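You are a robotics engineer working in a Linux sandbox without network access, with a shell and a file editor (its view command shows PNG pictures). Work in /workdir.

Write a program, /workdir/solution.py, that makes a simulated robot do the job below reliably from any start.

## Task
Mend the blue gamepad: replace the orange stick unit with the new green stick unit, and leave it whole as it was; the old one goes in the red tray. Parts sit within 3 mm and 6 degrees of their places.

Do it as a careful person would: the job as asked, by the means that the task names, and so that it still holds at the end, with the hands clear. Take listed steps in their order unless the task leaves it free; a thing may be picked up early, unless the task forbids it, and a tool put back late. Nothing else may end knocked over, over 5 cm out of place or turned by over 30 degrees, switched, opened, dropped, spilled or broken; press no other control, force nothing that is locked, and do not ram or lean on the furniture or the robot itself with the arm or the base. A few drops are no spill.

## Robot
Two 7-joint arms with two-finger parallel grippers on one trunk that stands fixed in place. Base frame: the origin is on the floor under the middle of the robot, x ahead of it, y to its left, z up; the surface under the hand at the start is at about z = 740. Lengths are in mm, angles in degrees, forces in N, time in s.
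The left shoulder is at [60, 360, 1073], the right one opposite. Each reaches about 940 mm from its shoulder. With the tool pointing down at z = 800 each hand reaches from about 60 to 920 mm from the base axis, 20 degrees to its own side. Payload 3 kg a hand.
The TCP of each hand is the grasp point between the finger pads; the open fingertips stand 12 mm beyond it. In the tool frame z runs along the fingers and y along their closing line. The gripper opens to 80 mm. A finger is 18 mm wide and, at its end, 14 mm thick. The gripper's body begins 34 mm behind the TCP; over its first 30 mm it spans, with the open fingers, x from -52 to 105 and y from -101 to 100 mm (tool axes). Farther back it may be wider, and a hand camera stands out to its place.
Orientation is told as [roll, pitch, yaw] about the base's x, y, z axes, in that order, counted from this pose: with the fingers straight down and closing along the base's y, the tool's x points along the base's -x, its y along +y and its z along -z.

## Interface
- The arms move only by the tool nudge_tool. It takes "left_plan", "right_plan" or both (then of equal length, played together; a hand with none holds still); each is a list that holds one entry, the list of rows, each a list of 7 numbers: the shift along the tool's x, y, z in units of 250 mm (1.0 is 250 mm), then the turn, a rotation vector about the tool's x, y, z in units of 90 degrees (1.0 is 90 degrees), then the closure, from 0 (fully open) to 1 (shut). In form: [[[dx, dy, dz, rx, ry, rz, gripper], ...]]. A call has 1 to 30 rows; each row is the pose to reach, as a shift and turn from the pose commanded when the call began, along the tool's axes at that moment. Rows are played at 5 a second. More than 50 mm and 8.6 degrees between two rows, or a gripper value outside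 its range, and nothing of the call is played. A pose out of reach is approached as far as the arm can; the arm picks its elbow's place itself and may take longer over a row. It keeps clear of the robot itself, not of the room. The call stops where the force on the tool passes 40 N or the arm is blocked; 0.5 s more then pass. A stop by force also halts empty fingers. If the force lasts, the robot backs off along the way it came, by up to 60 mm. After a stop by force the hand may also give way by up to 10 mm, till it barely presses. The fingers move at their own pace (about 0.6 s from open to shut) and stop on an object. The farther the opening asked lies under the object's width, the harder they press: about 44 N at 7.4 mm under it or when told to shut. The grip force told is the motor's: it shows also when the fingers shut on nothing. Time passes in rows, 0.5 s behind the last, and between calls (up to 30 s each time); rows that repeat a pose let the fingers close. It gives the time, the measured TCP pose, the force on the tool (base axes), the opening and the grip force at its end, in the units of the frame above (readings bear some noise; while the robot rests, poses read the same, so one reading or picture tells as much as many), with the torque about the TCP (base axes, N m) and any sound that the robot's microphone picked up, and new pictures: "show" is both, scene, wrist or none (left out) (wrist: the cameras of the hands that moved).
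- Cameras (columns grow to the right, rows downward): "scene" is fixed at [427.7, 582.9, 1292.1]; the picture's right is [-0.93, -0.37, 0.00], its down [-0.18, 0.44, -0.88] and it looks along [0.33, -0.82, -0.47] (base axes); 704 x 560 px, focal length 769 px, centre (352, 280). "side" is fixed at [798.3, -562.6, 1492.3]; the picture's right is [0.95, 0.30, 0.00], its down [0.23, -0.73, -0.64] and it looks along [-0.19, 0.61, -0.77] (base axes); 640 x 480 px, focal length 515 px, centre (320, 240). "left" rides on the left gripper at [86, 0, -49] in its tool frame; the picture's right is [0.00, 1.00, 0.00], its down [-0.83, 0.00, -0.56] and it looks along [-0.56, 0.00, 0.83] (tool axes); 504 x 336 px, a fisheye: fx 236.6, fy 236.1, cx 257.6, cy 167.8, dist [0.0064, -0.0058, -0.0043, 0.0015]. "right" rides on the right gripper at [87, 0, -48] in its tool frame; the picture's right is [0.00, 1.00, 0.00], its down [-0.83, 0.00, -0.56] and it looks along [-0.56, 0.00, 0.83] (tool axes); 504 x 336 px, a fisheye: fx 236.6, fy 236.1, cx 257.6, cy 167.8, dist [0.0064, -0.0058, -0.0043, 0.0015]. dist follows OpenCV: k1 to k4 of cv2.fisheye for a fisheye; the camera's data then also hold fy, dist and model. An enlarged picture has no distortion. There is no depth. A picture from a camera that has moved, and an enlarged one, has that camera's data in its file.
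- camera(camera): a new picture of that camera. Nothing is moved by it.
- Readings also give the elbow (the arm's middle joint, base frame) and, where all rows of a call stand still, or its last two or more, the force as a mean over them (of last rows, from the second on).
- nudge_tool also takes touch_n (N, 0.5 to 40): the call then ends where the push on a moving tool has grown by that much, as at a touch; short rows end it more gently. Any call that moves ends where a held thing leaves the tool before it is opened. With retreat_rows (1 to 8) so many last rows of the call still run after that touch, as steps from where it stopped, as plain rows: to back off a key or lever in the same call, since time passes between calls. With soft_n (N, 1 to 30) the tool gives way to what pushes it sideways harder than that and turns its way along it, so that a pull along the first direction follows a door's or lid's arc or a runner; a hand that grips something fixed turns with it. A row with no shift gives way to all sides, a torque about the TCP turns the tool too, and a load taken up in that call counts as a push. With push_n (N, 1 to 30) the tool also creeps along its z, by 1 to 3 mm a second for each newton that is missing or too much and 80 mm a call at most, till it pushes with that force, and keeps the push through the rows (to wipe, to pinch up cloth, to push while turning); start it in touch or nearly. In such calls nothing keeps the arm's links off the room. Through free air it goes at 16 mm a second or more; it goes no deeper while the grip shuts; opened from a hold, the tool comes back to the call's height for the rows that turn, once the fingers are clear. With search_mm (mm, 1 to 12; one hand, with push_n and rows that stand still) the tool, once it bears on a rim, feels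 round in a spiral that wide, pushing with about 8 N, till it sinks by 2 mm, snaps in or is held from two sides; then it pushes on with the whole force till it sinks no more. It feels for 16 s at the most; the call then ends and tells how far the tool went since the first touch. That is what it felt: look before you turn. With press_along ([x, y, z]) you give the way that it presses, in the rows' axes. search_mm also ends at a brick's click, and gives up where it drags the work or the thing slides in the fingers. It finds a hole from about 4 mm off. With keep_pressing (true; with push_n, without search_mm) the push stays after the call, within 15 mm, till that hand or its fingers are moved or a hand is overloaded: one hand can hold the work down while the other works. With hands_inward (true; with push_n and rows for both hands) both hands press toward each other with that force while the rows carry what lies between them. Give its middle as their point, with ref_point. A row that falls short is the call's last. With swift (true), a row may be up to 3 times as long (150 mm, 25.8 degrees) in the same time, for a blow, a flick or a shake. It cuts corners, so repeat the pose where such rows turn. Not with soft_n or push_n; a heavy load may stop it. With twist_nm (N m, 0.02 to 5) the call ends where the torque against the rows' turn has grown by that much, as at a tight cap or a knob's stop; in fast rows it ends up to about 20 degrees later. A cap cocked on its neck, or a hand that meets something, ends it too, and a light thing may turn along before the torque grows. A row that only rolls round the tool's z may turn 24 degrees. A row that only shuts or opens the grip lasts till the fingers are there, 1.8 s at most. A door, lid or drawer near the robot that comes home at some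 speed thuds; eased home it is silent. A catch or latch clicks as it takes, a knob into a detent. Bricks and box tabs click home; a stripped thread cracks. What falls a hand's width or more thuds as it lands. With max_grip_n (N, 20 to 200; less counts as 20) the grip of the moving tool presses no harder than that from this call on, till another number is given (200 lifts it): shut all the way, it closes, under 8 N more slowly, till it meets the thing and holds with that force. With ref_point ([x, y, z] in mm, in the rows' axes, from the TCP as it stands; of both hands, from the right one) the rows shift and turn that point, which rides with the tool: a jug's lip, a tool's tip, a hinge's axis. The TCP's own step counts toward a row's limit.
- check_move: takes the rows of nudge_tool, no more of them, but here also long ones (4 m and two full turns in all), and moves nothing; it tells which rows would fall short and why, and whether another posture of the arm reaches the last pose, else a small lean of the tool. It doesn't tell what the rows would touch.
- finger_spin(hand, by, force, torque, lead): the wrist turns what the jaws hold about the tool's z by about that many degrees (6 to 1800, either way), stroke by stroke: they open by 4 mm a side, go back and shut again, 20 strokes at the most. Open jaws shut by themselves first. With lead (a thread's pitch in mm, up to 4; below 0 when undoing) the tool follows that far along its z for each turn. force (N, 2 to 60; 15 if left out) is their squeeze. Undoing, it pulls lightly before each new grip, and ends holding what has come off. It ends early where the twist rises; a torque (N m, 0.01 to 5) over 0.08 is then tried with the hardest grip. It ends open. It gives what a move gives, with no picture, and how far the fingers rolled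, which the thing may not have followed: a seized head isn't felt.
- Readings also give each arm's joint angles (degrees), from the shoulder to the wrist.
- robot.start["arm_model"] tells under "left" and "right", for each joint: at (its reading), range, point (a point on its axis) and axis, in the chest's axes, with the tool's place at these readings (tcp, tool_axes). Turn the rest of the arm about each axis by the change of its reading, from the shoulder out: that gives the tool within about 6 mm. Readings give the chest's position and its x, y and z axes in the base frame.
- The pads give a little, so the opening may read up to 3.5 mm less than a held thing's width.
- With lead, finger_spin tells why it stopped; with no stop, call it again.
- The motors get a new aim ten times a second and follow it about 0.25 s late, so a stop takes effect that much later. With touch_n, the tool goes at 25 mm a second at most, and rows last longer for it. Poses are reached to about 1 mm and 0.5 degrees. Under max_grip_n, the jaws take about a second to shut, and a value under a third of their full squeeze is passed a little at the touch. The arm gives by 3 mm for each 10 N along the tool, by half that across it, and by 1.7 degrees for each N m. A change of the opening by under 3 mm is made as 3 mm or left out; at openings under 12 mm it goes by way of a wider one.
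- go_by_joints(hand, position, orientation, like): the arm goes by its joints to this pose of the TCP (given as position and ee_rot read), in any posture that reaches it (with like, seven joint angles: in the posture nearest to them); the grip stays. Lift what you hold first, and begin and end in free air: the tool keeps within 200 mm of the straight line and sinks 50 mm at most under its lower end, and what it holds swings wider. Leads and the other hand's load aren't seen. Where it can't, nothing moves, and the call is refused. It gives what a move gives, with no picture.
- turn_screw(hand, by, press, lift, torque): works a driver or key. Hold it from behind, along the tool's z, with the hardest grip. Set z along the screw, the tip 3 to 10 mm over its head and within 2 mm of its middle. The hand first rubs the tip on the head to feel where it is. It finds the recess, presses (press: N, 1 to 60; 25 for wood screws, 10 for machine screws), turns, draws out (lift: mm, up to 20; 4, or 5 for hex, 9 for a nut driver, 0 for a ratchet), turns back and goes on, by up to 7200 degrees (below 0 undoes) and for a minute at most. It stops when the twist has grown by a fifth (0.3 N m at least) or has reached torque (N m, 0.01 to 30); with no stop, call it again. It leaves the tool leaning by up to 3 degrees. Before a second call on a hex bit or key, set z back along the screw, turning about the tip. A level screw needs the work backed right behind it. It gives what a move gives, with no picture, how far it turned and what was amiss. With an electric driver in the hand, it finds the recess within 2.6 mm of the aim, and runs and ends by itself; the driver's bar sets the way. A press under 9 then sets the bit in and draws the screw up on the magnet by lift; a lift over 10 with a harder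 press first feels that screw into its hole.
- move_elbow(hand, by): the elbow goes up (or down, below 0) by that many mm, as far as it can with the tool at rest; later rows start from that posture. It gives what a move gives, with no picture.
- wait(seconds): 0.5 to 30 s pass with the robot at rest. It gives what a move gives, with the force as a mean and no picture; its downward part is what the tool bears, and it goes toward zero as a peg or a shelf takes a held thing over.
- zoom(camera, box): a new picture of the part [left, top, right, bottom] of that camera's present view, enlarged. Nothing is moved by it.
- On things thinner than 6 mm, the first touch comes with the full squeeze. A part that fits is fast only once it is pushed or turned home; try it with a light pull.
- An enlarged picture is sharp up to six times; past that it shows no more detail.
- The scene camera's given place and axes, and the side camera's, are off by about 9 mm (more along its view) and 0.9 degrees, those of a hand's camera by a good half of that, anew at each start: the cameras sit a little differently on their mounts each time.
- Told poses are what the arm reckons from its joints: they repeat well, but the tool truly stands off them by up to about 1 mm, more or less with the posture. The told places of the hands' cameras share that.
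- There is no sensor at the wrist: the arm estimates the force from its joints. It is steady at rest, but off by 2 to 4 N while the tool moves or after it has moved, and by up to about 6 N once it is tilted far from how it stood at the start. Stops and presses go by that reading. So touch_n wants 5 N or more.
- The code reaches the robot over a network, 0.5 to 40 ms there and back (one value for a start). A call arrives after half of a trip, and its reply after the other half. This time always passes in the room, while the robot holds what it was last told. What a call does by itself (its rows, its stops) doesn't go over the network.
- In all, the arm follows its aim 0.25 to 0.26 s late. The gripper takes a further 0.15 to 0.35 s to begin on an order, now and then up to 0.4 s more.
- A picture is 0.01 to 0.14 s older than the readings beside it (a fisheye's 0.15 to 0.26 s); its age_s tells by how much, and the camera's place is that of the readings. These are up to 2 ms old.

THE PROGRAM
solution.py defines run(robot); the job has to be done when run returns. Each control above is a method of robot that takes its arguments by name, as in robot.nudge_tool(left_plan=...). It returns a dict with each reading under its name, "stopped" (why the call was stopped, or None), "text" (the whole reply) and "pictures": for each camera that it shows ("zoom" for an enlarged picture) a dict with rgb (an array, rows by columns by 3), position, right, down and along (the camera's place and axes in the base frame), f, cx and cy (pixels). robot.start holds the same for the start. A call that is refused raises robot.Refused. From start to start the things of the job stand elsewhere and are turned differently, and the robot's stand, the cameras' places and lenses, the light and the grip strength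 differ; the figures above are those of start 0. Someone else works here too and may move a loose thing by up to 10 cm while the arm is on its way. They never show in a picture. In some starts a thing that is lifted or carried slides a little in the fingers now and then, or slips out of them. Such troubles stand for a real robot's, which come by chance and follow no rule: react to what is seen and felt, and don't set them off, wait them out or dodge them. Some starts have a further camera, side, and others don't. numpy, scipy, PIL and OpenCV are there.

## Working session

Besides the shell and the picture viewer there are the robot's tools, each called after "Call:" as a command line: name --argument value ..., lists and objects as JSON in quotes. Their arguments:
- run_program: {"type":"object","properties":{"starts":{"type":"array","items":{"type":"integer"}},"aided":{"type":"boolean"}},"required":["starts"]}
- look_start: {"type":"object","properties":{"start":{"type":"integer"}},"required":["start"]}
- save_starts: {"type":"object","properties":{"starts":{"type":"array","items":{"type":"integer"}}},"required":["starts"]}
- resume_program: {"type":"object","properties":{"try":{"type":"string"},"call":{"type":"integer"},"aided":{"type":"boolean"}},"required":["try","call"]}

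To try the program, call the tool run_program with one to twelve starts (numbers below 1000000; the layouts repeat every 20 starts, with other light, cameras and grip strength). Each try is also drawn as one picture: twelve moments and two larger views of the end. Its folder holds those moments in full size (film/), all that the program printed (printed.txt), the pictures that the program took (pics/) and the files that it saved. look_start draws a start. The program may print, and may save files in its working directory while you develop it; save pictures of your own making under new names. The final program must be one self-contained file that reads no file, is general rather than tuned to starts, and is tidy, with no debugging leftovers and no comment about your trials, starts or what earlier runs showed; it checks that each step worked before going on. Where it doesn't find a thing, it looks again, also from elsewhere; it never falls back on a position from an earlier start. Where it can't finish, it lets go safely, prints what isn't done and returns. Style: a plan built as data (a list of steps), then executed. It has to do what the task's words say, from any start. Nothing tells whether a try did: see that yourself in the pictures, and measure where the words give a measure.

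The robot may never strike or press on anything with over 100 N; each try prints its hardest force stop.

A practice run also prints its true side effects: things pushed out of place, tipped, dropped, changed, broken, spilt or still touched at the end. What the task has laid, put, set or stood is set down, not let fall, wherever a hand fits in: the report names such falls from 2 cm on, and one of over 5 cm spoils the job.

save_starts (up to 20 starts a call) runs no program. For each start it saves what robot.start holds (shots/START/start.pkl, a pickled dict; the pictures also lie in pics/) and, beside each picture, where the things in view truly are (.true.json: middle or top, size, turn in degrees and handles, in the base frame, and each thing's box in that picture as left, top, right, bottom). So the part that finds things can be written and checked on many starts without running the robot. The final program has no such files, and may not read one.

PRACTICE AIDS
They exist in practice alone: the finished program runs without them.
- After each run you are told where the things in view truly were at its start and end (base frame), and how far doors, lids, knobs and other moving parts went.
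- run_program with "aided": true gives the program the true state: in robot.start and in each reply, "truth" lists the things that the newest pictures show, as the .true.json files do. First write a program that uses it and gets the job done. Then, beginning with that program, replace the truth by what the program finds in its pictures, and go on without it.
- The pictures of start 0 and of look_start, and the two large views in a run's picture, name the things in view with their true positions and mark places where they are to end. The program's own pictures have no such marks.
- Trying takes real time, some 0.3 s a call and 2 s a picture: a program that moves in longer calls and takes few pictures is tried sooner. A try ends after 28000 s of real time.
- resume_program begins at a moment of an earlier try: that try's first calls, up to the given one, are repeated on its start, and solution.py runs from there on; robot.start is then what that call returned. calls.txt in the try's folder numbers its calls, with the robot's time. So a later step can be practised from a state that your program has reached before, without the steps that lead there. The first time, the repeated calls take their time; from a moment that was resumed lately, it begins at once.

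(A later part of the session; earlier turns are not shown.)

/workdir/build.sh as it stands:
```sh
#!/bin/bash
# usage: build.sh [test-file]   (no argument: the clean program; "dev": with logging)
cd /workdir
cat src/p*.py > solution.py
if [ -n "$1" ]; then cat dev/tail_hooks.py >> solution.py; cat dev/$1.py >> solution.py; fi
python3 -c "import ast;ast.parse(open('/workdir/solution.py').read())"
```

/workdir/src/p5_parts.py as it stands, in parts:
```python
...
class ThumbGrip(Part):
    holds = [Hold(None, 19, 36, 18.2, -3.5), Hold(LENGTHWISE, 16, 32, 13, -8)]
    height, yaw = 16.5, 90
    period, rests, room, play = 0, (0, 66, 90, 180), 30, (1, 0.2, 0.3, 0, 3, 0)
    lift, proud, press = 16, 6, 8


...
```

View /workdir/pics/ends_059.png

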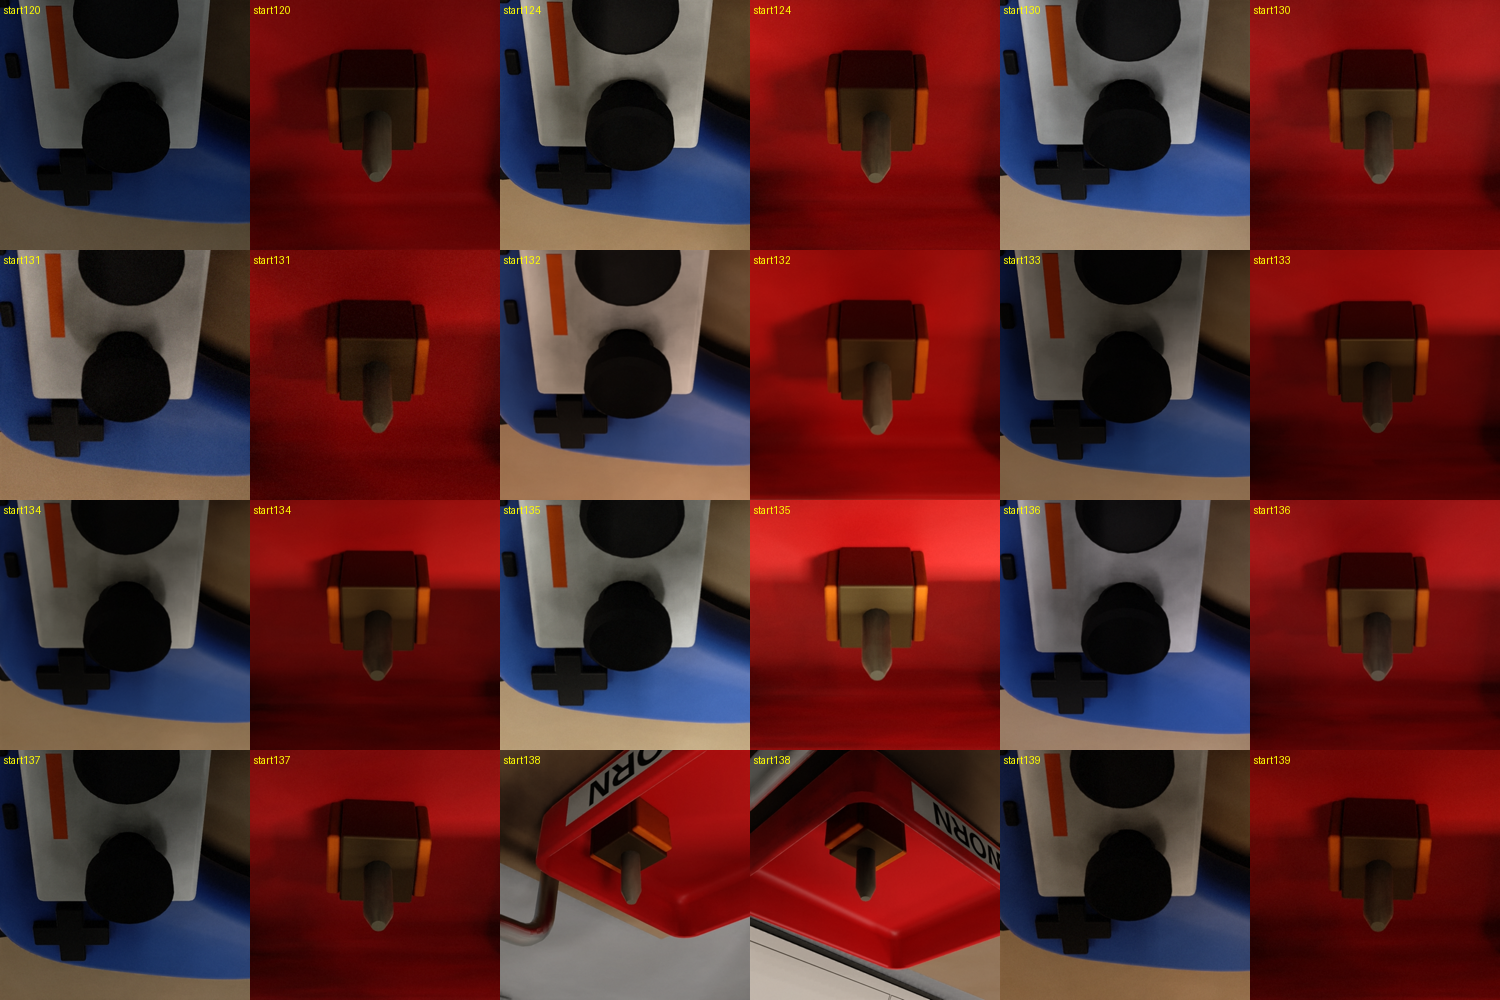

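View /workdir/pics/sheet_059_start137_16.png

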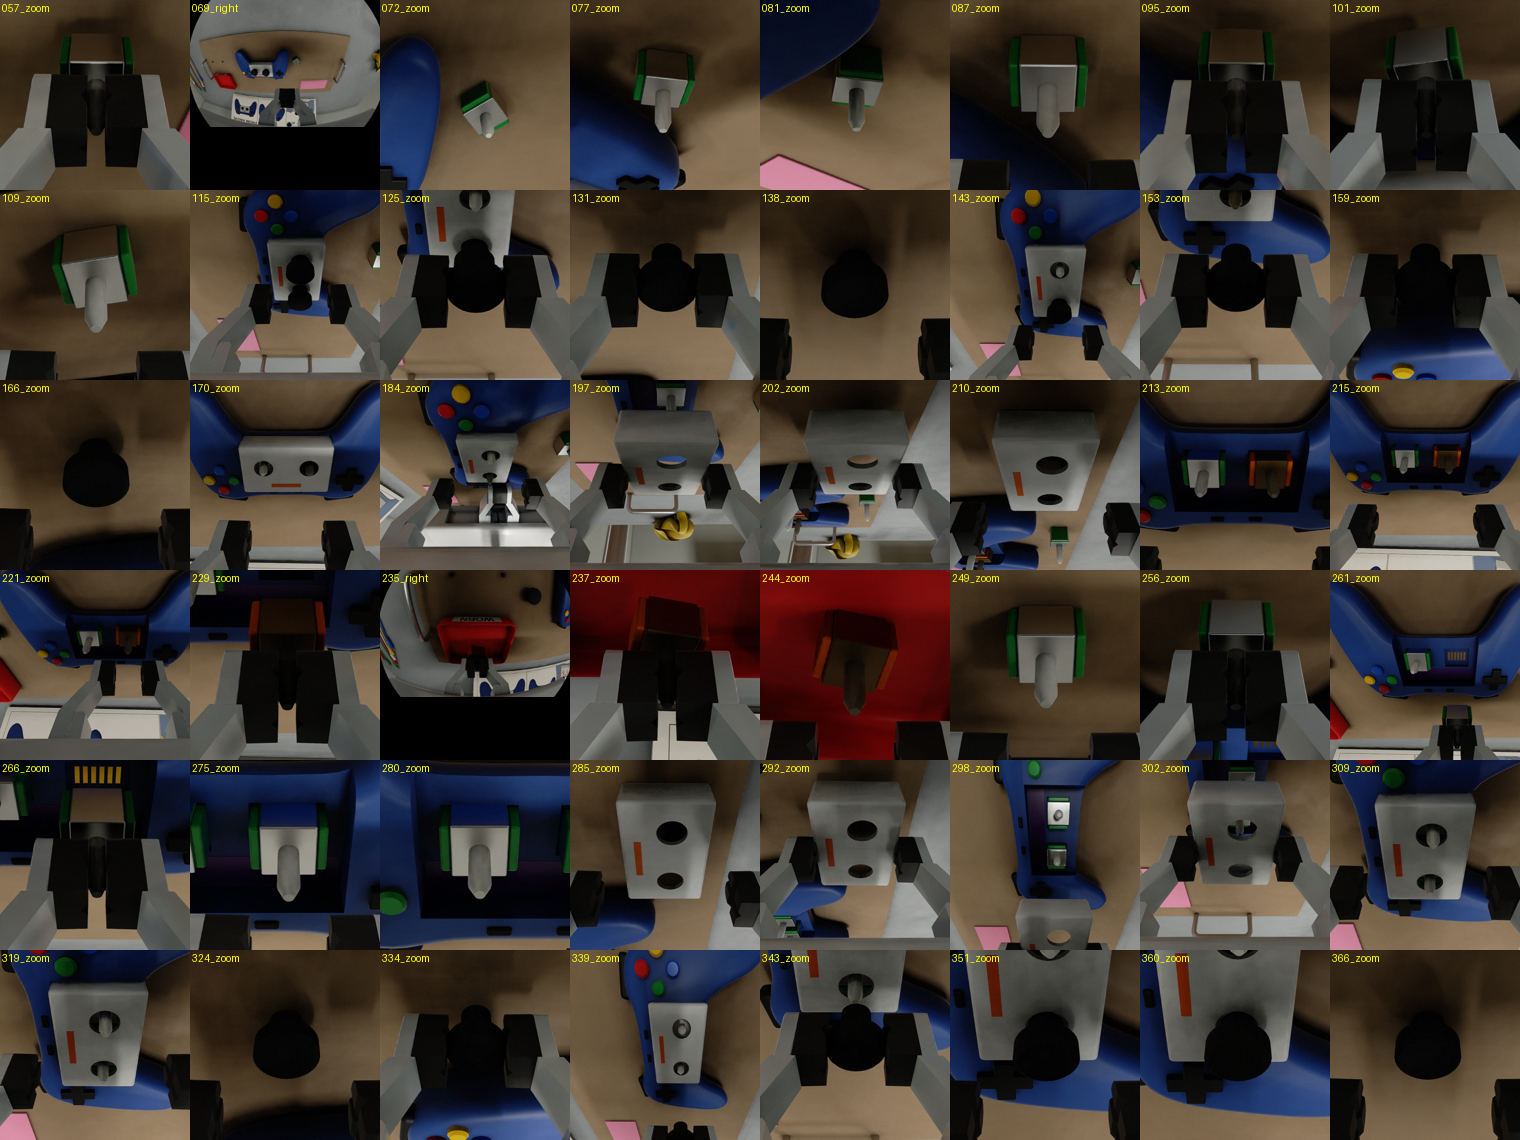

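Call:
run_program --starts '[140,141,142,143,144,145,146,147,148,149,150,151]'

```text
start 140: the program ran to its end; ended at 417 s after 381 calls; force stops 0; side effects: none; picture: runs/061_start140/film.png
truly, at the start (base frame, mm): green stick unit middle [787.0, 112.0, 763.0], turned 38.0 degrees; black thumb grip middle [676.0, -32.0, 787.0], turned -90.0 degrees; black thumb grip middle [676.0, -67.0, 787.0], turned -90.0 degrees; stick cover middle [679.0, -50.0, 771.0], turned -90.0 degrees; mend tray top [760.0, -245.0, 750.0], turned -90.0 degrees; blue gamepad middle [672.0, -50.0, 760.0], turned -90.0 degrees; brown work board middle [700.0, -50.0, 762.0], turned -90.0 degrees; red tray middle [760.0, -245.0, 757.0], turned -90.0 degrees; yellow cloth middle [649.0, 501.0, 763.0], its own corners [[648.0, 508.0, 741.0], [619.0, 407.0, 741.0], [632.0, 477.0, 800.0], [670.0, 619.0, 741.0]], 22% lying open
truly, at the end (base frame, mm): green stick unit middle [675.0, -34.0, 772.0], turned 91.0 degrees; black thumb grip middle [675.0, -34.0, 787.0], turned -92.0 degrees; black thumb grip middle [675.0, -69.0, 787.0], turned -82.0 degrees; stick cover middle [678.0, -51.0, 771.0], turned -90.0 degrees; orange stick unit middle [759.0, -242.0, 765.0], turned -90.0 degrees; mend tray top [760.0, -245.0, 750.0], turned -90.0 degrees; yellow cloth middle [649.0, 501.0, 763.0], its own corners [[648.0, 508.0, 741.0], [619.0, 407.0, 741.0], [632.0, 477.0, 800.0], [670.0, 619.0, 741.0]], 22% lying open; blue patch lead middle [653.0, -578.0, 742.0]; yellow patch lead middle [678.0, -578.0, 742.0]; white patch lead middle [704.0, -578.0, 742.0]; red patch lead middle [731.0, -578.0, 742.0]; blue jack plug middle [788.0, -476.0, 746.0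], turned -90.0 degrees; green patch lead middle [758.0, -578.0, 742.0]; red tray middle [760.0, -245.0, 757.0], turned -90.0 degrees; yellow jack plug middle [816.0, -494.0, 746.0], turned -90.0 degrees
The gamepad is mended.

start 141: the program ran to its end; ended at 454 s after 472 calls; force stops 0; side effects: none; picture: runs/061_start141/film.png
truly, at the start (base frame, mm): green stick unit middle [772.0, 44.0, 761.0], turned -172.0 degrees; black thumb grip middle [626.0, -132.0, 787.0], turned -90.0 degrees; black thumb grip middle [626.0, -167.0, 787.0], turned -90.0 degrees; stick cover middle [629.0, -150.0, 771.0], turned -90.0 degrees; mend tray top [710.0, -345.0, 750.0], turned -90.0 degrees; red tray middle [710.0, -345.0, 757.0], turned -90.0 degrees; blue gamepad middle [622.0, -150.0, 760.0], turned -90.0 degrees; blue patch lead middle [604.0, -678.0, 742.0]; brown work board middle [650.0, -150.0, 762.0], turned -90.0 degrees
truly, at the end (base frame, mm): green stick unit middle [626.0, -132.0, 772.0], turned -90.0 degrees; black thumb grip middle [626.0, -132.0, 787.0], turned -95.0 degrees; black thumb grip middle [626.0, -168.0, 787.0], turned -90.0 degrees; stick cover middle [629.0, -150.0, 771.0], turned -90.0 degrees; orange stick unit middle [708.0, -341.0, 765.0], turned -90.0 degrees; mend tray top [710.0, -345.0, 750.0], turned -90.0 degrees; yellow cloth middle [599.0, 402.0, 763.0], its own corners [[597.0, 408.0, 741.0], [569.0, 307.0, 741.0], [582.0, 377.0, 800.0], [620.0, 520.0, 741.0]], 22% lying open; red tray middle [710.0, -345.0, 757.0], turned -90.0 degrees; blue patch lead middle [604.0, -678.0, 742.0]; yellow patch lead middle [629.0, -678.0, 742.0]; blue jack plug middle [738.0, -576.0, 746.0],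 turned -90.0 degrees; blue gamepad middle [621.0, -150.0, 760.0], turned -90.0 degrees; white patch lead middle [654.0, -678.0, 742.0]; red patch lead middle [681.0, -678.0, 742.0]; yellow jack plug middle [766.0, -594.0, 746.0], turned -90.0 degrees; brown work board middle [650.0, -150.0, 762.0], turned -90.0 degrees
Hitch: the cover did not come up with the hand
The gamepad is mended.

start 142: the program ran to its end; ended at 375 s after 334 calls; force stops 0; side effects: none; picture: runs/061_start142/film.png
truly, at the start (base frame, mm): green stick unit middle [759.0, 45.0, 761.0], turned -22.0 degrees; black thumb grip middle [676.0, 118.0, 787.0], turned -90.0 degrees; black thumb grip middle [676.0, 83.0, 787.0], turned -90.0 degrees; stick cover middle [679.0, 100.0, 771.0], turned -90.0 degrees; mend tray top [760.0, -95.0, 750.0], turned -90.0 degrees; red tray middle [760.0, -95.0, 757.0], turned -90.0 degrees; blue gamepad middle [671.0, 100.0, 760.0], turned -90.0 degrees; brown work board middle [700.0, 100.0, 762.0], turned -90.0 degrees; blue jack plug middle [788.0, -326.0, 746.0], turned -90.0 degrees; yellow jack plug middle [816.0, -344.0, 746.0], turned -90.0 degrees; blue patch lead middle [653.0, -428.0, 742.0]; yellow patch lead middle [679.0, -428.0, 742.0]; white patch lead middle [704.0, -428.0, 742.0]; red patch lead middle [731.0, -428.0, 742.0]; white jack plug middle [844.0, -362.0, 746.0], turned -90.0 degrees; green patch lead middle [758.0, -428.0, 742.0]
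truly, at the end (base frame, mm): green stick unit middle [676.0, 117.0, 772.0], turned -90.0 degrees; black thumb grip middle [675.0, 116.0, 787.0], turned -90.0 degrees; black thumb grip middle [676.0, 81.0, 787.0], turned -91.0 degrees; stick cover middle [679.0, 99.0, 771.0], turned -90.0 degrees; orange stick unit middle [756.0, -95.0, 765.0], turned -90.0 degrees; mend tray top [760.0, -95.0, 750.0], turned -90.0 degrees; blue patch lead middle [653.0, -428.0, 742.0]; yellow patch lead middle [679.0, -428.0, 742.0]; white patch lead middle [704.0, -428.0, 742.0]; red patch lead middle [731.0, -428.0, 742.0]; yellow cloth middle [649.0, 652.0, 763.0], its own corners [[647.0, 658.0, 741.0], [619.0, 557.0, 741.0], [631.0, 627.0, 800.0], [670.0, 770.0, 741.0]], 22% lying open; green patch lead middle [758.0, -428.0, 742.0]; blue jack plug middle [788.0, -530.0, 746.0], turned -90.0 degrees; blue jack plug middle [788.0, -326.0, 746.0], turned -90.0 degrees; yellow jack plug middle [816.0, -512.0, 746.0], turned -90.0 degrees; yellow jack plug middle [816.0, -344.0, 746.0], turned -90.0 degrees
The gamepad is mended.

start 143: the program ran to its end; ended at 413 s after 384 calls; force stops 0; side effects: none; picture: runs/061_start143/film.png
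truly, at the start (base frame, mm): green stick unit middle [804.0, 178.0, 763.0], turned 61.0 degrees; black thumb grip middle [676.0, 18.0, 787.0], turned -90.0 degrees; black thumb grip middle [676.0, -17.0, 787.0], turned -90.0 degrees; stick cover middle [679.0, 0.0, 771.0], turned -90.0 degrees; mend tray top [760.0, -195.0, 750.0], turned -90.0 degrees; blue gamepad middle [672.0, 0.0, 760.0], turned -90.0 degrees; red tray middle [760.0, -195.0, 757.0], turned -90.0 degrees; brown work board middle [700.0, 0.0, 762.0], turned -90.0 degrees; yellow cloth middle [649.0, 552.0, 763.0], its own corners [[647.0, 558.0, 741.0], [619.0, 457.0, 741.0], [631.0, 527.0, 800.0], [670.0, 670.0, 741.0]], 22% lying open
truly, at the end (base frame, mm): green stick unit middle [676.0, 18.0, 772.0], turned 90.0 degrees; black thumb grip middle [676.0, 18.0, 787.0], turned -90.0 degrees; black thumb grip middle [676.0, -17.0, 787.0], turned -89.0 degrees; stick cover middle [679.0, 0.0, 771.0], turned -90.0 degrees; orange stick unit middle [756.0, -194.0, 765.0], turned -90.0 degrees; mend tray top [760.0, -195.0, 750.0], turned -90.0 degrees; yellow cloth middle [649.0, 552.0, 763.0], its own corners [[647.0, 558.0, 741.0], [619.0, 457.0, 741.0], [631.0, 527.0, 800.0], [670.0, 670.0, 741.0]], 22% lying open; blue patch lead middle [654.0, -528.0, 742.0]; yellow patch lead middle [679.0, -528.0, 742.0]; white patch lead middle [704.0, -528.0, 742.0]; red patch lead middle [731.0, -528.0, 742.0]; green patch lead middle [758.0, -528.0, 742.0]; blue jack plug middle [788.0, -426.0, 746.0], turned -90.0 degrees; yellow jack plug middle [816.0, -444.0, 746.0], turned -90.0 degrees; red tray middle [760.0, -195.0, 757.0], turned -90.0 degrees; white jack plug middle [844.0, -462.0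, 746.0], turned -90.0 degrees
The gamepad is mended.

start 144: the program ran to its end; ended at 398 s after 398 calls; force stops 0; side effects: none; picture: runs/061_start144/film.png
truly, at the start (base frame, mm): green stick unit middle [817.0, 111.0, 761.0], turned 168.0 degrees; black thumb grip middle [676.0, -82.0, 787.0], turned -90.0 degrees; black thumb grip middle [676.0, -117.0, 787.0], turned -90.0 degrees; stick cover middle [679.0, -100.0, 771.0], turned -90.0 degrees; mend tray top [760.0, -295.0, 750.0], turned -90.0 degrees; red tray middle [760.0, -295.0, 757.0], turned -90.0 degrees; yellow cloth middle [649.0, 452.0, 763.0], its own corners [[647.0, 458.0, 741.0], [619.0, 357.0, 741.0], [632.0, 427.0, 800.0], [670.0, 570.0, 741.0]], 22% lying open; blue gamepad middle [672.0, -100.0, 760.0], turned -90.0 degrees; brown work board middle [700.0, -100.0, 762.0], turned -90.0 degrees; blue jack plug middle [788.0, -526.0, 746.0], turned -90.0 degrees
truly, at the end (base frame, mm): green stick unit middle [677.0, -83.0, 772.0], turned 90.0 degrees; black thumb grip middle [677.0, -83.0, 787.0], turned -89.0 degrees; black thumb grip middle [676.0, -117.0, 787.0], turned -90.0 degrees; stick cover middle [679.0, -100.0, 771.0], turned -90.0 degrees; orange stick unit middle [756.0, -291.0, 765.0], turned -90.0 degrees; mend tray top [760.0, -295.0, 750.0], turned -90.0 degrees; yellow cloth middle [649.0, 452.0, 763.0], its own corners [[647.0, 458.0, 741.0], [619.0, 357.0, 741.0], [632.0, 427.0, 800.0], [670.0, 570.0, 741.0]], 22% lying open; blue patch lead middle [654.0, -628.0, 742.0]; yellow patch lead middle [679.0, -628.0, 742.0]; white patch lead middle [704.0, -628.0, 742.0]; red tray middle [760.0, -295.0, 757.0], turned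 -90.0 degrees; red patch lead middle [731.0, -628.0, 742.0]; blue jack plug middle [788.0, -526.0, 746.0], turned -90.0 degrees; green patch lead middle [758.0, -628.0, 742.0]; yellow jack plug middle [816.0, -544.0, 746.0], turned -90.0 degrees
The gamepad is mended.

start 145: the program ran to its end; ended at 457 s after 398 calls; force stops 0; side effects: none; picture: runs/061_start145/film.png
truly, at the start (base frame, mm): green stick unit middle [660.0, 113.0, 761.0], turned -145.0 degrees; black thumb grip middle [626.0, 18.0, 787.0], turned -90.0 degrees; black thumb grip middle [626.0, -17.0, 787.0], turned -90.0 degrees; stick cover middle [629.0, 0.0, 771.0], turned -90.0 degrees; mend tray top [710.0, -195.0, 750.0], turned -90.0 degrees; red tray middle [710.0, -195.0, 757.0], turned -90.0 degrees; blue jack plug middle [738.0, -426.0, 746.0], turned -90.0 degrees; blue gamepad middle [622.0, 0.0, 760.0], turned -90.0 degrees; blue patch lead middle [604.0, -528.0, 742.0]; yellow patch lead middle [629.0, -528.0, 742.0]; white patch lead middle [654.0, -528.0, 742.0]; brown work board middle [650.0, 0.0, 762.0], turned -90.0 degrees; yellow jack plug middle [766.0, -444.0, 746.0], turned -90.0 degrees; red patch lead middle [681.0, -528.0, 742.0]; green patch lead middle [708.0, -528.0, 742.0]; white jack plug middle [794.0, -462.0, 746.0], turned -90.0 degrees
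truly, at the end (base frame, mm): green stick unit middle [626.0, 17.0, 772.0], turned -90.0 degrees; black thumb grip middle [626.0, 17.0, 787.0], turned -90.0 degrees; black thumb grip middle [626.0, -18.0, 787.0], turned -90.0 degrees; stick cover middle [629.0, 0.0, 771.0], turned -90.0 degrees; orange stick unit middle [707.0, -192.0, 765.0], turned -90.0 degrees; mend tray top [710.0, -195.0, 750.0], turned -90.0 degrees; yellow cloth middle [599.0, 552.0, 763.0], its own corners [[597.0, 558.0, 741.0], [569.0, 457.0, 741.0], [581.0, 527.0, 800.0], [620.0, 670.0, 741.0]], 22% lying open; blue patch lead middle [604.0, -528.0, 742.0]; yellow patch lead middle [629.0, -528.0, 742.0]; white patch lead middle [654.0, -528.0, 742.0]; red patch lead middle [681.0, -528.0, 742.0]; green patch lead middle [708.0, -528.0, 742.0]; blue jack plug middle [738.0, -426.0, 746.0], turned -90.0 degrees; yellow jack plug middle [766.0, -444.0, 746.0], turned -90.0 degrees; white jack plug middle [794.0, -462.0, 746.0], turned -90.0 degrees; red tray middle [710.0, -195.0, 757.0], turned -90.0 degrees
Hitch: the right thumb grip clings to a finger
The gamepad is mended.

start 146: the program ran to its end; ended at 405 s after 354 calls; force stops 0; side effects: none; picture: runs/061_start146/film.png
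truly, at the start (base frame, mm): green stick unit middle [777.0, 193.0, 761.0], turned 45.0 degrees; black thumb grip middle [626.0, 68.0, 787.0], turned -90.0 degrees; black thumb grip middle [626.0, 33.0, 787.0], turned -90.0 degrees; stick cover middle [629.0, 50.0, 771.0], turned -90.0 degrees; mend tray top [710.0, -145.0, 750.0], turned -90.0 degrees; red tray middle [710.0, -145.0, 757.0], turned -90.0 degrees; blue gamepad middle [622.0, 50.0, 760.0], turned -90.0 degrees; brown work board middle [650.0, 50.0, 762.0], turned -90.0 degrees; blue jack plug middle [738.0, -376.0, 746.0], turned -90.0 degrees; blue gamepad leaflet middle [910.0, 42.0, 873.0], turned -89.0 degrees; blue patch lead middle [604.0, -478.0, 742.0]; yellow patch lead middle [629.0, -478.0, 742.0]; yellow jack plug middle [766.0, -394.0, 746.0], turned -90.0 degrees; yellow cloth middle [599.0, 602.0, 763.0], its own corners [[597.0, 608.0, 741.0], [569.0, 507.0, 741.0], [581.0, 577.0, 800.0], [620.0, 720.0, 741.0]], 22% lying open
truly, at the end (base frame, mm): green stick unit middle [625.0, 67.0, 772.0], turned 90.0 degrees; black thumb grip middle [625.0, 67.0, 787.0], turned -83.0 degrees; black thumb grip middle [625.0, 32.0, 787.0], turned -90.0 degrees; stick cover middle [628.0, 50.0, 771.0], turned -90.0 degrees; orange stick unit middle [706.0, -145.0, 765.0], turned -89.0 degrees; mend tray top [710.0, -145.0, 750.0], turned -90.0 degrees; blue patch lead middle [604.0, -478.0, 742.0]; yellow patch lead middle [629.0, -478.0, 742.0]; white patch lead middle [654.0, -478.0, 742.0]; yellow cloth middle [599.0, 602.0, 763.0], its own corners [[597.0, 608.0, 741.0], [569.0, 507.0, 741.0], [581.0, 577.0, 800.0], [620.0, 720.0, 741.0]], 22% lying open; red patch lead middle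 [681.0, -478.0, 742.0]; green patch lead middle [708.0, -478.0, 742.0]; blue jack plug middle [738.0, -376.0, 746.0], turned -90.0 degrees; yellow jack plug middle [766.0, -394.0, 746.0], turned -90.0 degrees; blue jack plug middle [738.0, -580.0, 746.0], turned -90.0 degrees; yellow jack plug middle [766.0, -562.0, 746.0], turned -90.0 degrees
The gamepad is mended.

start 147: the program ran to its end; ended at 478 s after 434 calls; force stops 0; side effects: none; picture: runs/061_start147/film.png
truly, at the start (base frame, mm): green stick unit middle [755.0, 105.0, 763.0], turned 45.0 degrees; black thumb grip middle [626.0, -82.0, 787.0], turned -90.0 degrees; black thumb grip middle [626.0, -117.0, 787.0], turned -90.0 degrees; stick cover middle [629.0, -100.0, 771.0], turned -90.0 degrees; mend tray top [710.0, -295.0, 750.0], turned -90.0 degrees; red tray middle [710.0, -295.0, 757.0], turned -90.0 degrees; blue jack plug middle [738.0, -526.0, 746.0], turned -90.0 degrees; blue gamepad middle [622.0, -100.0, 760.0], turned -90.0 degrees; yellow jack plug middle [766.0, -544.0, 746.0], turned -90.0 degrees; blue patch lead middle [604.0, -628.0, 742.0]; brown work board middle [650.0, -100.0, 762.0], turned -90.0 degrees; yellow patch lead middle [629.0, -628.0, 742.0]; white patch lead middle [654.0, -628.0, 742.0]; red patch lead middle [681.0, -628.0, 742.0]; white jack plug middle [795.0, -562.0, 746.0], turned -90.0 degrees; green patch lead middle [708.0, -628.0, 742.0]
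truly, at the end (base frame, mm): green stick unit middle [626.0, -83.0, 772.0], turned 90.0 degrees; black thumb grip middle [626.0, -83.0, 787.0], turned -89.0 degrees; black thumb grip middle [626.0, -118.0, 787.0], turned -98.0 degrees; stick cover middle [629.0, -100.0, 771.0], turned -90.0 degrees; orange stick unit middle [710.0, -292.0, 765.0], turned -90.0 degrees; mend tray top [710.0, -295.0, 750.0], turned -90.0 degrees; yellow cloth middle [599.0, 452.0, 763.0], its own corners [[597.0, 458.0, 741.0], [569.0, 357.0, 741.0], [582.0, 427.0, 800.0], [620.0, 570.0, 741.0]], 22% lying open; blue patch lead middle [604.0, -628.0, 742.0]; yellow patch lead middle [629.0, -628.0, 742.0]; red tray middle [710.0, -295.0, 757.0], turned -90.0 degrees; white patch lead middle [654.0, -628.0, 742.0]; blue jack plug middle [738.0, -526.0, 746.0], turned -90.0 degrees; red patch lead middle [681.0, -628.0, 742.0]; green patch lead middle [708.0, -628.0, 742.0]; yellow jack plug middle [766.0, -544.0, 746.0], turned -90.0 degrees; white jack plug middle [795.0, -562.0, 746.0], turned -90.0 degrees
Hitch: the right hand did not get there: stopped in row 10 (right hand): the held thing left the tool; the commanded pose is now the measured one
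Hitch: the left thumb grip is no longer where it was
The gamepad is mended.

start 148: the program ran to its end; ended at 380 s after 334 calls; force stops 0; side effects: none; picture: runs/061_start148/film.png
truly, at the start (base frame, mm): green stick unit middle [698.0, 62.0, 761.0], turned 86.0 degrees; black thumb grip middle [626.0, 68.0, 787.0], turned -90.0 degrees; black thumb grip middle [626.0, 33.0, 787.0], turned -90.0 degrees; stick cover middle [629.0, 50.0, 771.0], turned -90.0 degrees; mend tray top [710.0, -145.0, 750.0], turned -90.0 degrees; blue gamepad middle [622.0, 50.0, 760.0], turned -90.0 degrees; red tray middle [710.0, -145.0, 757.0], turned -90.0 degrees; brown work board middle [650.0, 50.0, 762.0], turned -90.0 degrees; blue jack plug middle [738.0, -376.0, 746.0], turned -90.0 degrees; blue patch lead middle [603.0, -478.0, 742.0]; yellow patch lead middle [628.0, -478.0, 742.0]
truly, at the end (base frame, mm): green stick unit middle [626.0, 67.0, 772.0], turned 90.0 degrees; black thumb grip middle [626.0, 67.0, 787.0], turned -90.0 degrees; black thumb grip middle [626.0, 32.0, 787.0], turned -85.0 degrees; stick cover middle [629.0, 50.0, 771.0], turned -90.0 degrees; orange stick unit middle [706.0, -144.0, 765.0], turned -90.0 degrees; mend tray top [710.0, -145.0, 750.0], turned -90.0 degrees; blue patch lead middle [603.0, -478.0, 742.0]; yellow patch lead middle [628.0, -478.0, 742.0]; white patch lead middle [654.0, -478.0, 742.0]; yellow cloth middle [599.0, 601.0, 763.0], its own corners [[598.0, 608.0, 741.0], [569.0, 507.0, 741.0], [582.0, 577.0, 800.0], [620.0, 719.0, 741.0]], 22% lying open; red patch lead middle [681.0, -478.0, 742.0]; green patch lead middle [708.0, -478.0, 742.0]; blue jack plug middle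 [738.0, -376.0, 746.0], turned -90.0 degrees; yellow jack plug middle [766.0, -394.0, 746.0], turned -90.0 degrees; blue jack plug middle [738.0, -580.0, 746.0], turned -90.0 degrees; white jack plug middle [794.0, -412.0, 746.0], turned -90.0 degrees
The gamepad is mended.

start 149: the program ran to its end; ended at 408 s after 381 calls; force stops 0; side effects: none; picture: runs/061_start149/film.png
truly, at the start (base frame, mm): green stick unit middle [739.0, 257.0, 761.0], turned -125.0 degrees; black thumb grip middle [726.0, 68.0, 787.0], turned -90.0 degrees; black thumb grip middle [726.0, 33.0, 787.0], turned -90.0 degrees; stick cover middle [729.0, 50.0, 771.0], turned -90.0 degrees; mend tray top [810.0, -145.0, 750.0], turned -90.0 degrees; yellow cloth middle [699.0, 602.0, 763.0], its own corners [[697.0, 608.0, 741.0], [669.0, 507.0, 741.0], [681.0, 577.0, 800.0], [720.0, 720.0, 741.0]], 22% lying open; red tray middle [810.0, -145.0, 757.0], turned -90.0 degrees; blue gamepad middle [722.0, 50.0, 760.0], turned -90.0 degrees; brown work board middle [750.0, 50.0, 762.0], turned -90.0 degrees
truly, at the end (base frame, mm): green stick unit middle [725.0, 67.0, 772.0], turned -90.0 degrees; black thumb grip middle [725.0, 67.0, 787.0], turned -90.0 degrees; black thumb grip middle [726.0, 32.0, 787.0], turned -90.0 degrees; stick cover middle [729.0, 50.0, 771.0], turned -90.0 degrees; orange stick unit middle [806.0, -144.0, 765.0], turned -90.0 degrees; mend tray top [810.0, -145.0, 750.0], turned -90.0 degrees; blue patch lead middle [704.0, -478.0, 742.0]; yellow patch lead middle [729.0, -478.0, 742.0]; yellow cloth middle [699.0, 602.0, 763.0], its own corners [[697.0, 608.0, 741.0], [669.0, 507.0, 741.0], [681.0, 577.0, 800.0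], [720.0, 720.0, 741.0]], 22% lying open; white patch lead middle [754.0, -478.0, 742.0]; red patch lead middle [781.0, -478.0, 742.0]; green patch lead middle [808.0, -478.0, 742.0]; blue jack plug middle [838.0, -376.0, 746.0], turned -90.0 degrees
The gamepad is mended.

start 150: the program ran to its end; ended at 404 s after 347 calls; force stops 0; side effects: none; picture: runs/061_start150/film.png
truly, at the start (base frame, mm): green stick unit middle [839.0, 188.0, 759.0], turned -17.0 degrees; black thumb grip middle [676.0, 18.0, 787.0], turned -90.0 degrees; black thumb grip middle [676.0, -17.0, 787.0], turned -90.0 degrees; stick cover middle [679.0, 0.0, 771.0], turned -90.0 degrees; mend tray top [760.0, -195.0, 750.0], turned -90.0 degrees; red tray middle [760.0, -195.0, 757.0], turned -90.0 degrees; blue gamepad middle [672.0, 0.0, 760.0], turned -90.0 degrees; blue jack plug middle [788.0, -426.0, 746.0], turned -90.0 degrees; brown work board middle [700.0, 0.0, 762.0], turned -90.0 degrees; blue patch lead middle [654.0, -528.0, 742.0]; yellow patch lead middle [679.0, -528.0, 742.0]; white patch lead middle [704.0, -528.0, 742.0]; yellow jack plug middle [816.0, -444.0, 746.0], turned -90.0 degrees; red patch lead middle [731.0, -528.0, 742.0]; green patch lead middle [758.0, -528.0, 742.0]; white jack plug middle [844.0, -462.0, 746.0], turned -90.0 degrees
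truly, at the end (base frame, mm): green stick unit middle [676.0, 18.0, 772.0], turned -90.0 degrees; black thumb grip middle [676.0, 18.0, 787.0], turned -81.0 degrees; black thumb grip middle [676.0, -18.0, 787.0], turned -84.0 degrees; stick cover middle [679.0, 0.0, 771.0], turned -90.0 degrees; orange stick unit middle [756.0, -193.0, 765.0], turned -90.0 degrees; mend tray top [760.0, -195.0, 750.0], turned -90.0 degrees; yellow cloth middle [649.0, 552.0, 763.0], its own corners [[647.0, 558.0, 741.0], [619.0, 457.0, 741.0], [631.0, 527.0, 800.0], [670.0, 670.0, 741.0]], 22% lying open; blue patch lead middle [654.0, -528.0, 742.0]; yellow patch lead middle [679.0, -528.0, 742.0]; white patch lead middle [704.0, -528.0, 742.0]; red patch lead middle [731.0, -528.0, 742.0]; green patch lead middle [758.0, -528.0, 742.0]; blue jack plug middle [788.0, -426.0, 746.0], turned -90.0 degrees; yellow jack plug middle [816.0, -444.0, 746.0], turned -90.0 degrees; red tray middle [760.0, -195.0, 757.0], turned -90.0 degrees; white jack plug middle [844.0, -462.0, 746.0], turned -90.0 degrees
The gamepad is mended.

start 151: the program ran to its end; ended at 399 s after 374 calls; force stops 0; side effects: none; picture: runs/061_start151/film.png
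truly, at the start (base frame, mm): green stick unit middle [727.0, 182.0, 761.0], turned -130.0 degrees; black thumb grip middle [676.0, 68.0, 787.0], turned -90.0 degrees; black thumb grip middle [676.0, 33.0, 787.0], turned -90.0 degrees; stick cover middle [679.0, 50.0, 771.0], turned -90.0 degrees; mend tray top [760.0, -145.0, 750.0], turned -90.0 degrees; red tray middle [760.0, -145.0, 757.0], turned -90.0 degrees; blue gamepad middle [672.0, 50.0, 760.0], turned -90.0 degrees; brown work board middle [700.0, 50.0, 762.0], turned -90.0 degrees; yellow cloth middle [649.0, 601.0, 763.0], its own corners [[648.0, 608.0, 741.0], [619.0, 507.0, 741.0], [632.0, 577.0, 800.0], [670.0, 719.0, 741.0]], 22% lying open; blue patch lead middle [653.0, -478.0, 742.0]; blue jack plug middle [788.0, -376.0, 746.0], turned -90.0 degrees; yellow patch lead middle [678.0, -478.0, 742.0]
truly, at the end (base frame, mm): green stick unit middle [676.0, 68.0, 772.0], turned -90.0 degrees; black thumb grip middle [676.0, 68.0, 787.0], turned -90.0 degrees; black thumb grip middle [676.0, 33.0, 787.0], turned -90.0 degrees; stick cover middle [679.0, 50.0, 771.0], turned -90.0 degrees; orange stick unit middle [757.0, -144.0, 765.0], turned -90.0 degrees; mend tray top [760.0, -145.0, 750.0], turned -90.0 degrees; blue patch lead middle [653.0, -478.0, 742.0]; yellow patch lead middle [678.0, -478.0, 742.0]; yellow cloth middle [649.0, 601.0, 763.0], its own corners [[648.0, 608.0, 741.0], [619.0, 507.0, 741.0], [632.0, 577.0, 800.0], [670.0, 719.0, 741.0]], 22% lying open; white patch lead middle [704.0, -478.0, 742.0]; red patch lead middle [731.0, -478.0, 742.0]; green patch lead middle [758.0, -478.0, 742.0]; blue jack plug middle [788.0, -376.0, 746.0], turned -90.0 degrees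; yellow jack plug middle [816.0, -394.0, 746.0], turned -90.0 degrees; blue jack plug middle [788.0, -580.0, 746.0], turned -90.0 degrees; yellow jack plug middle [816.0, -562.0, 746.0], turned -90.0 degrees
The gamepad is mended.
```

```bash
cd /workdir; sed -i 's/    height, yaw = 16.5, 90/    height, yaw = 16.5, 82.5/' src/p5_parts.py; ./build.sh; diff solution.py old/solution_final_v9.py; cp solution.py old/solution_final_v10.py; grep -n "part.yaw" solution.py | cut -c1-150
```

```text
752c752
<     height, yaw = 16.5, 82.5
---
>     height, yaw = 16.5, 90
985:        pose = Pose(part.pose.p + 35 * UP, pointing(self.gamepad.yaw + part.yaw))
1132:        usual = (part.pose if part.period and part.pose.tilt < 40 else self.gamepad).yaw + part.yaw + part.spun
1218:        twist = (Pose(R=pointing(0, lean)) @ part.held).yaw if part.period else -part.yaw
1220:        options = [(40 * rank + 4 * abs(lean - pitch) + 0.5 * abs(wrap(spin, 180)) + 0.1 * abs(yaw - part.yaw),
1377:            part.spun = Pose(R=hand.aim.R @ DOWNWARD).yaw - self.gamepad.yaw - part.yaw
```

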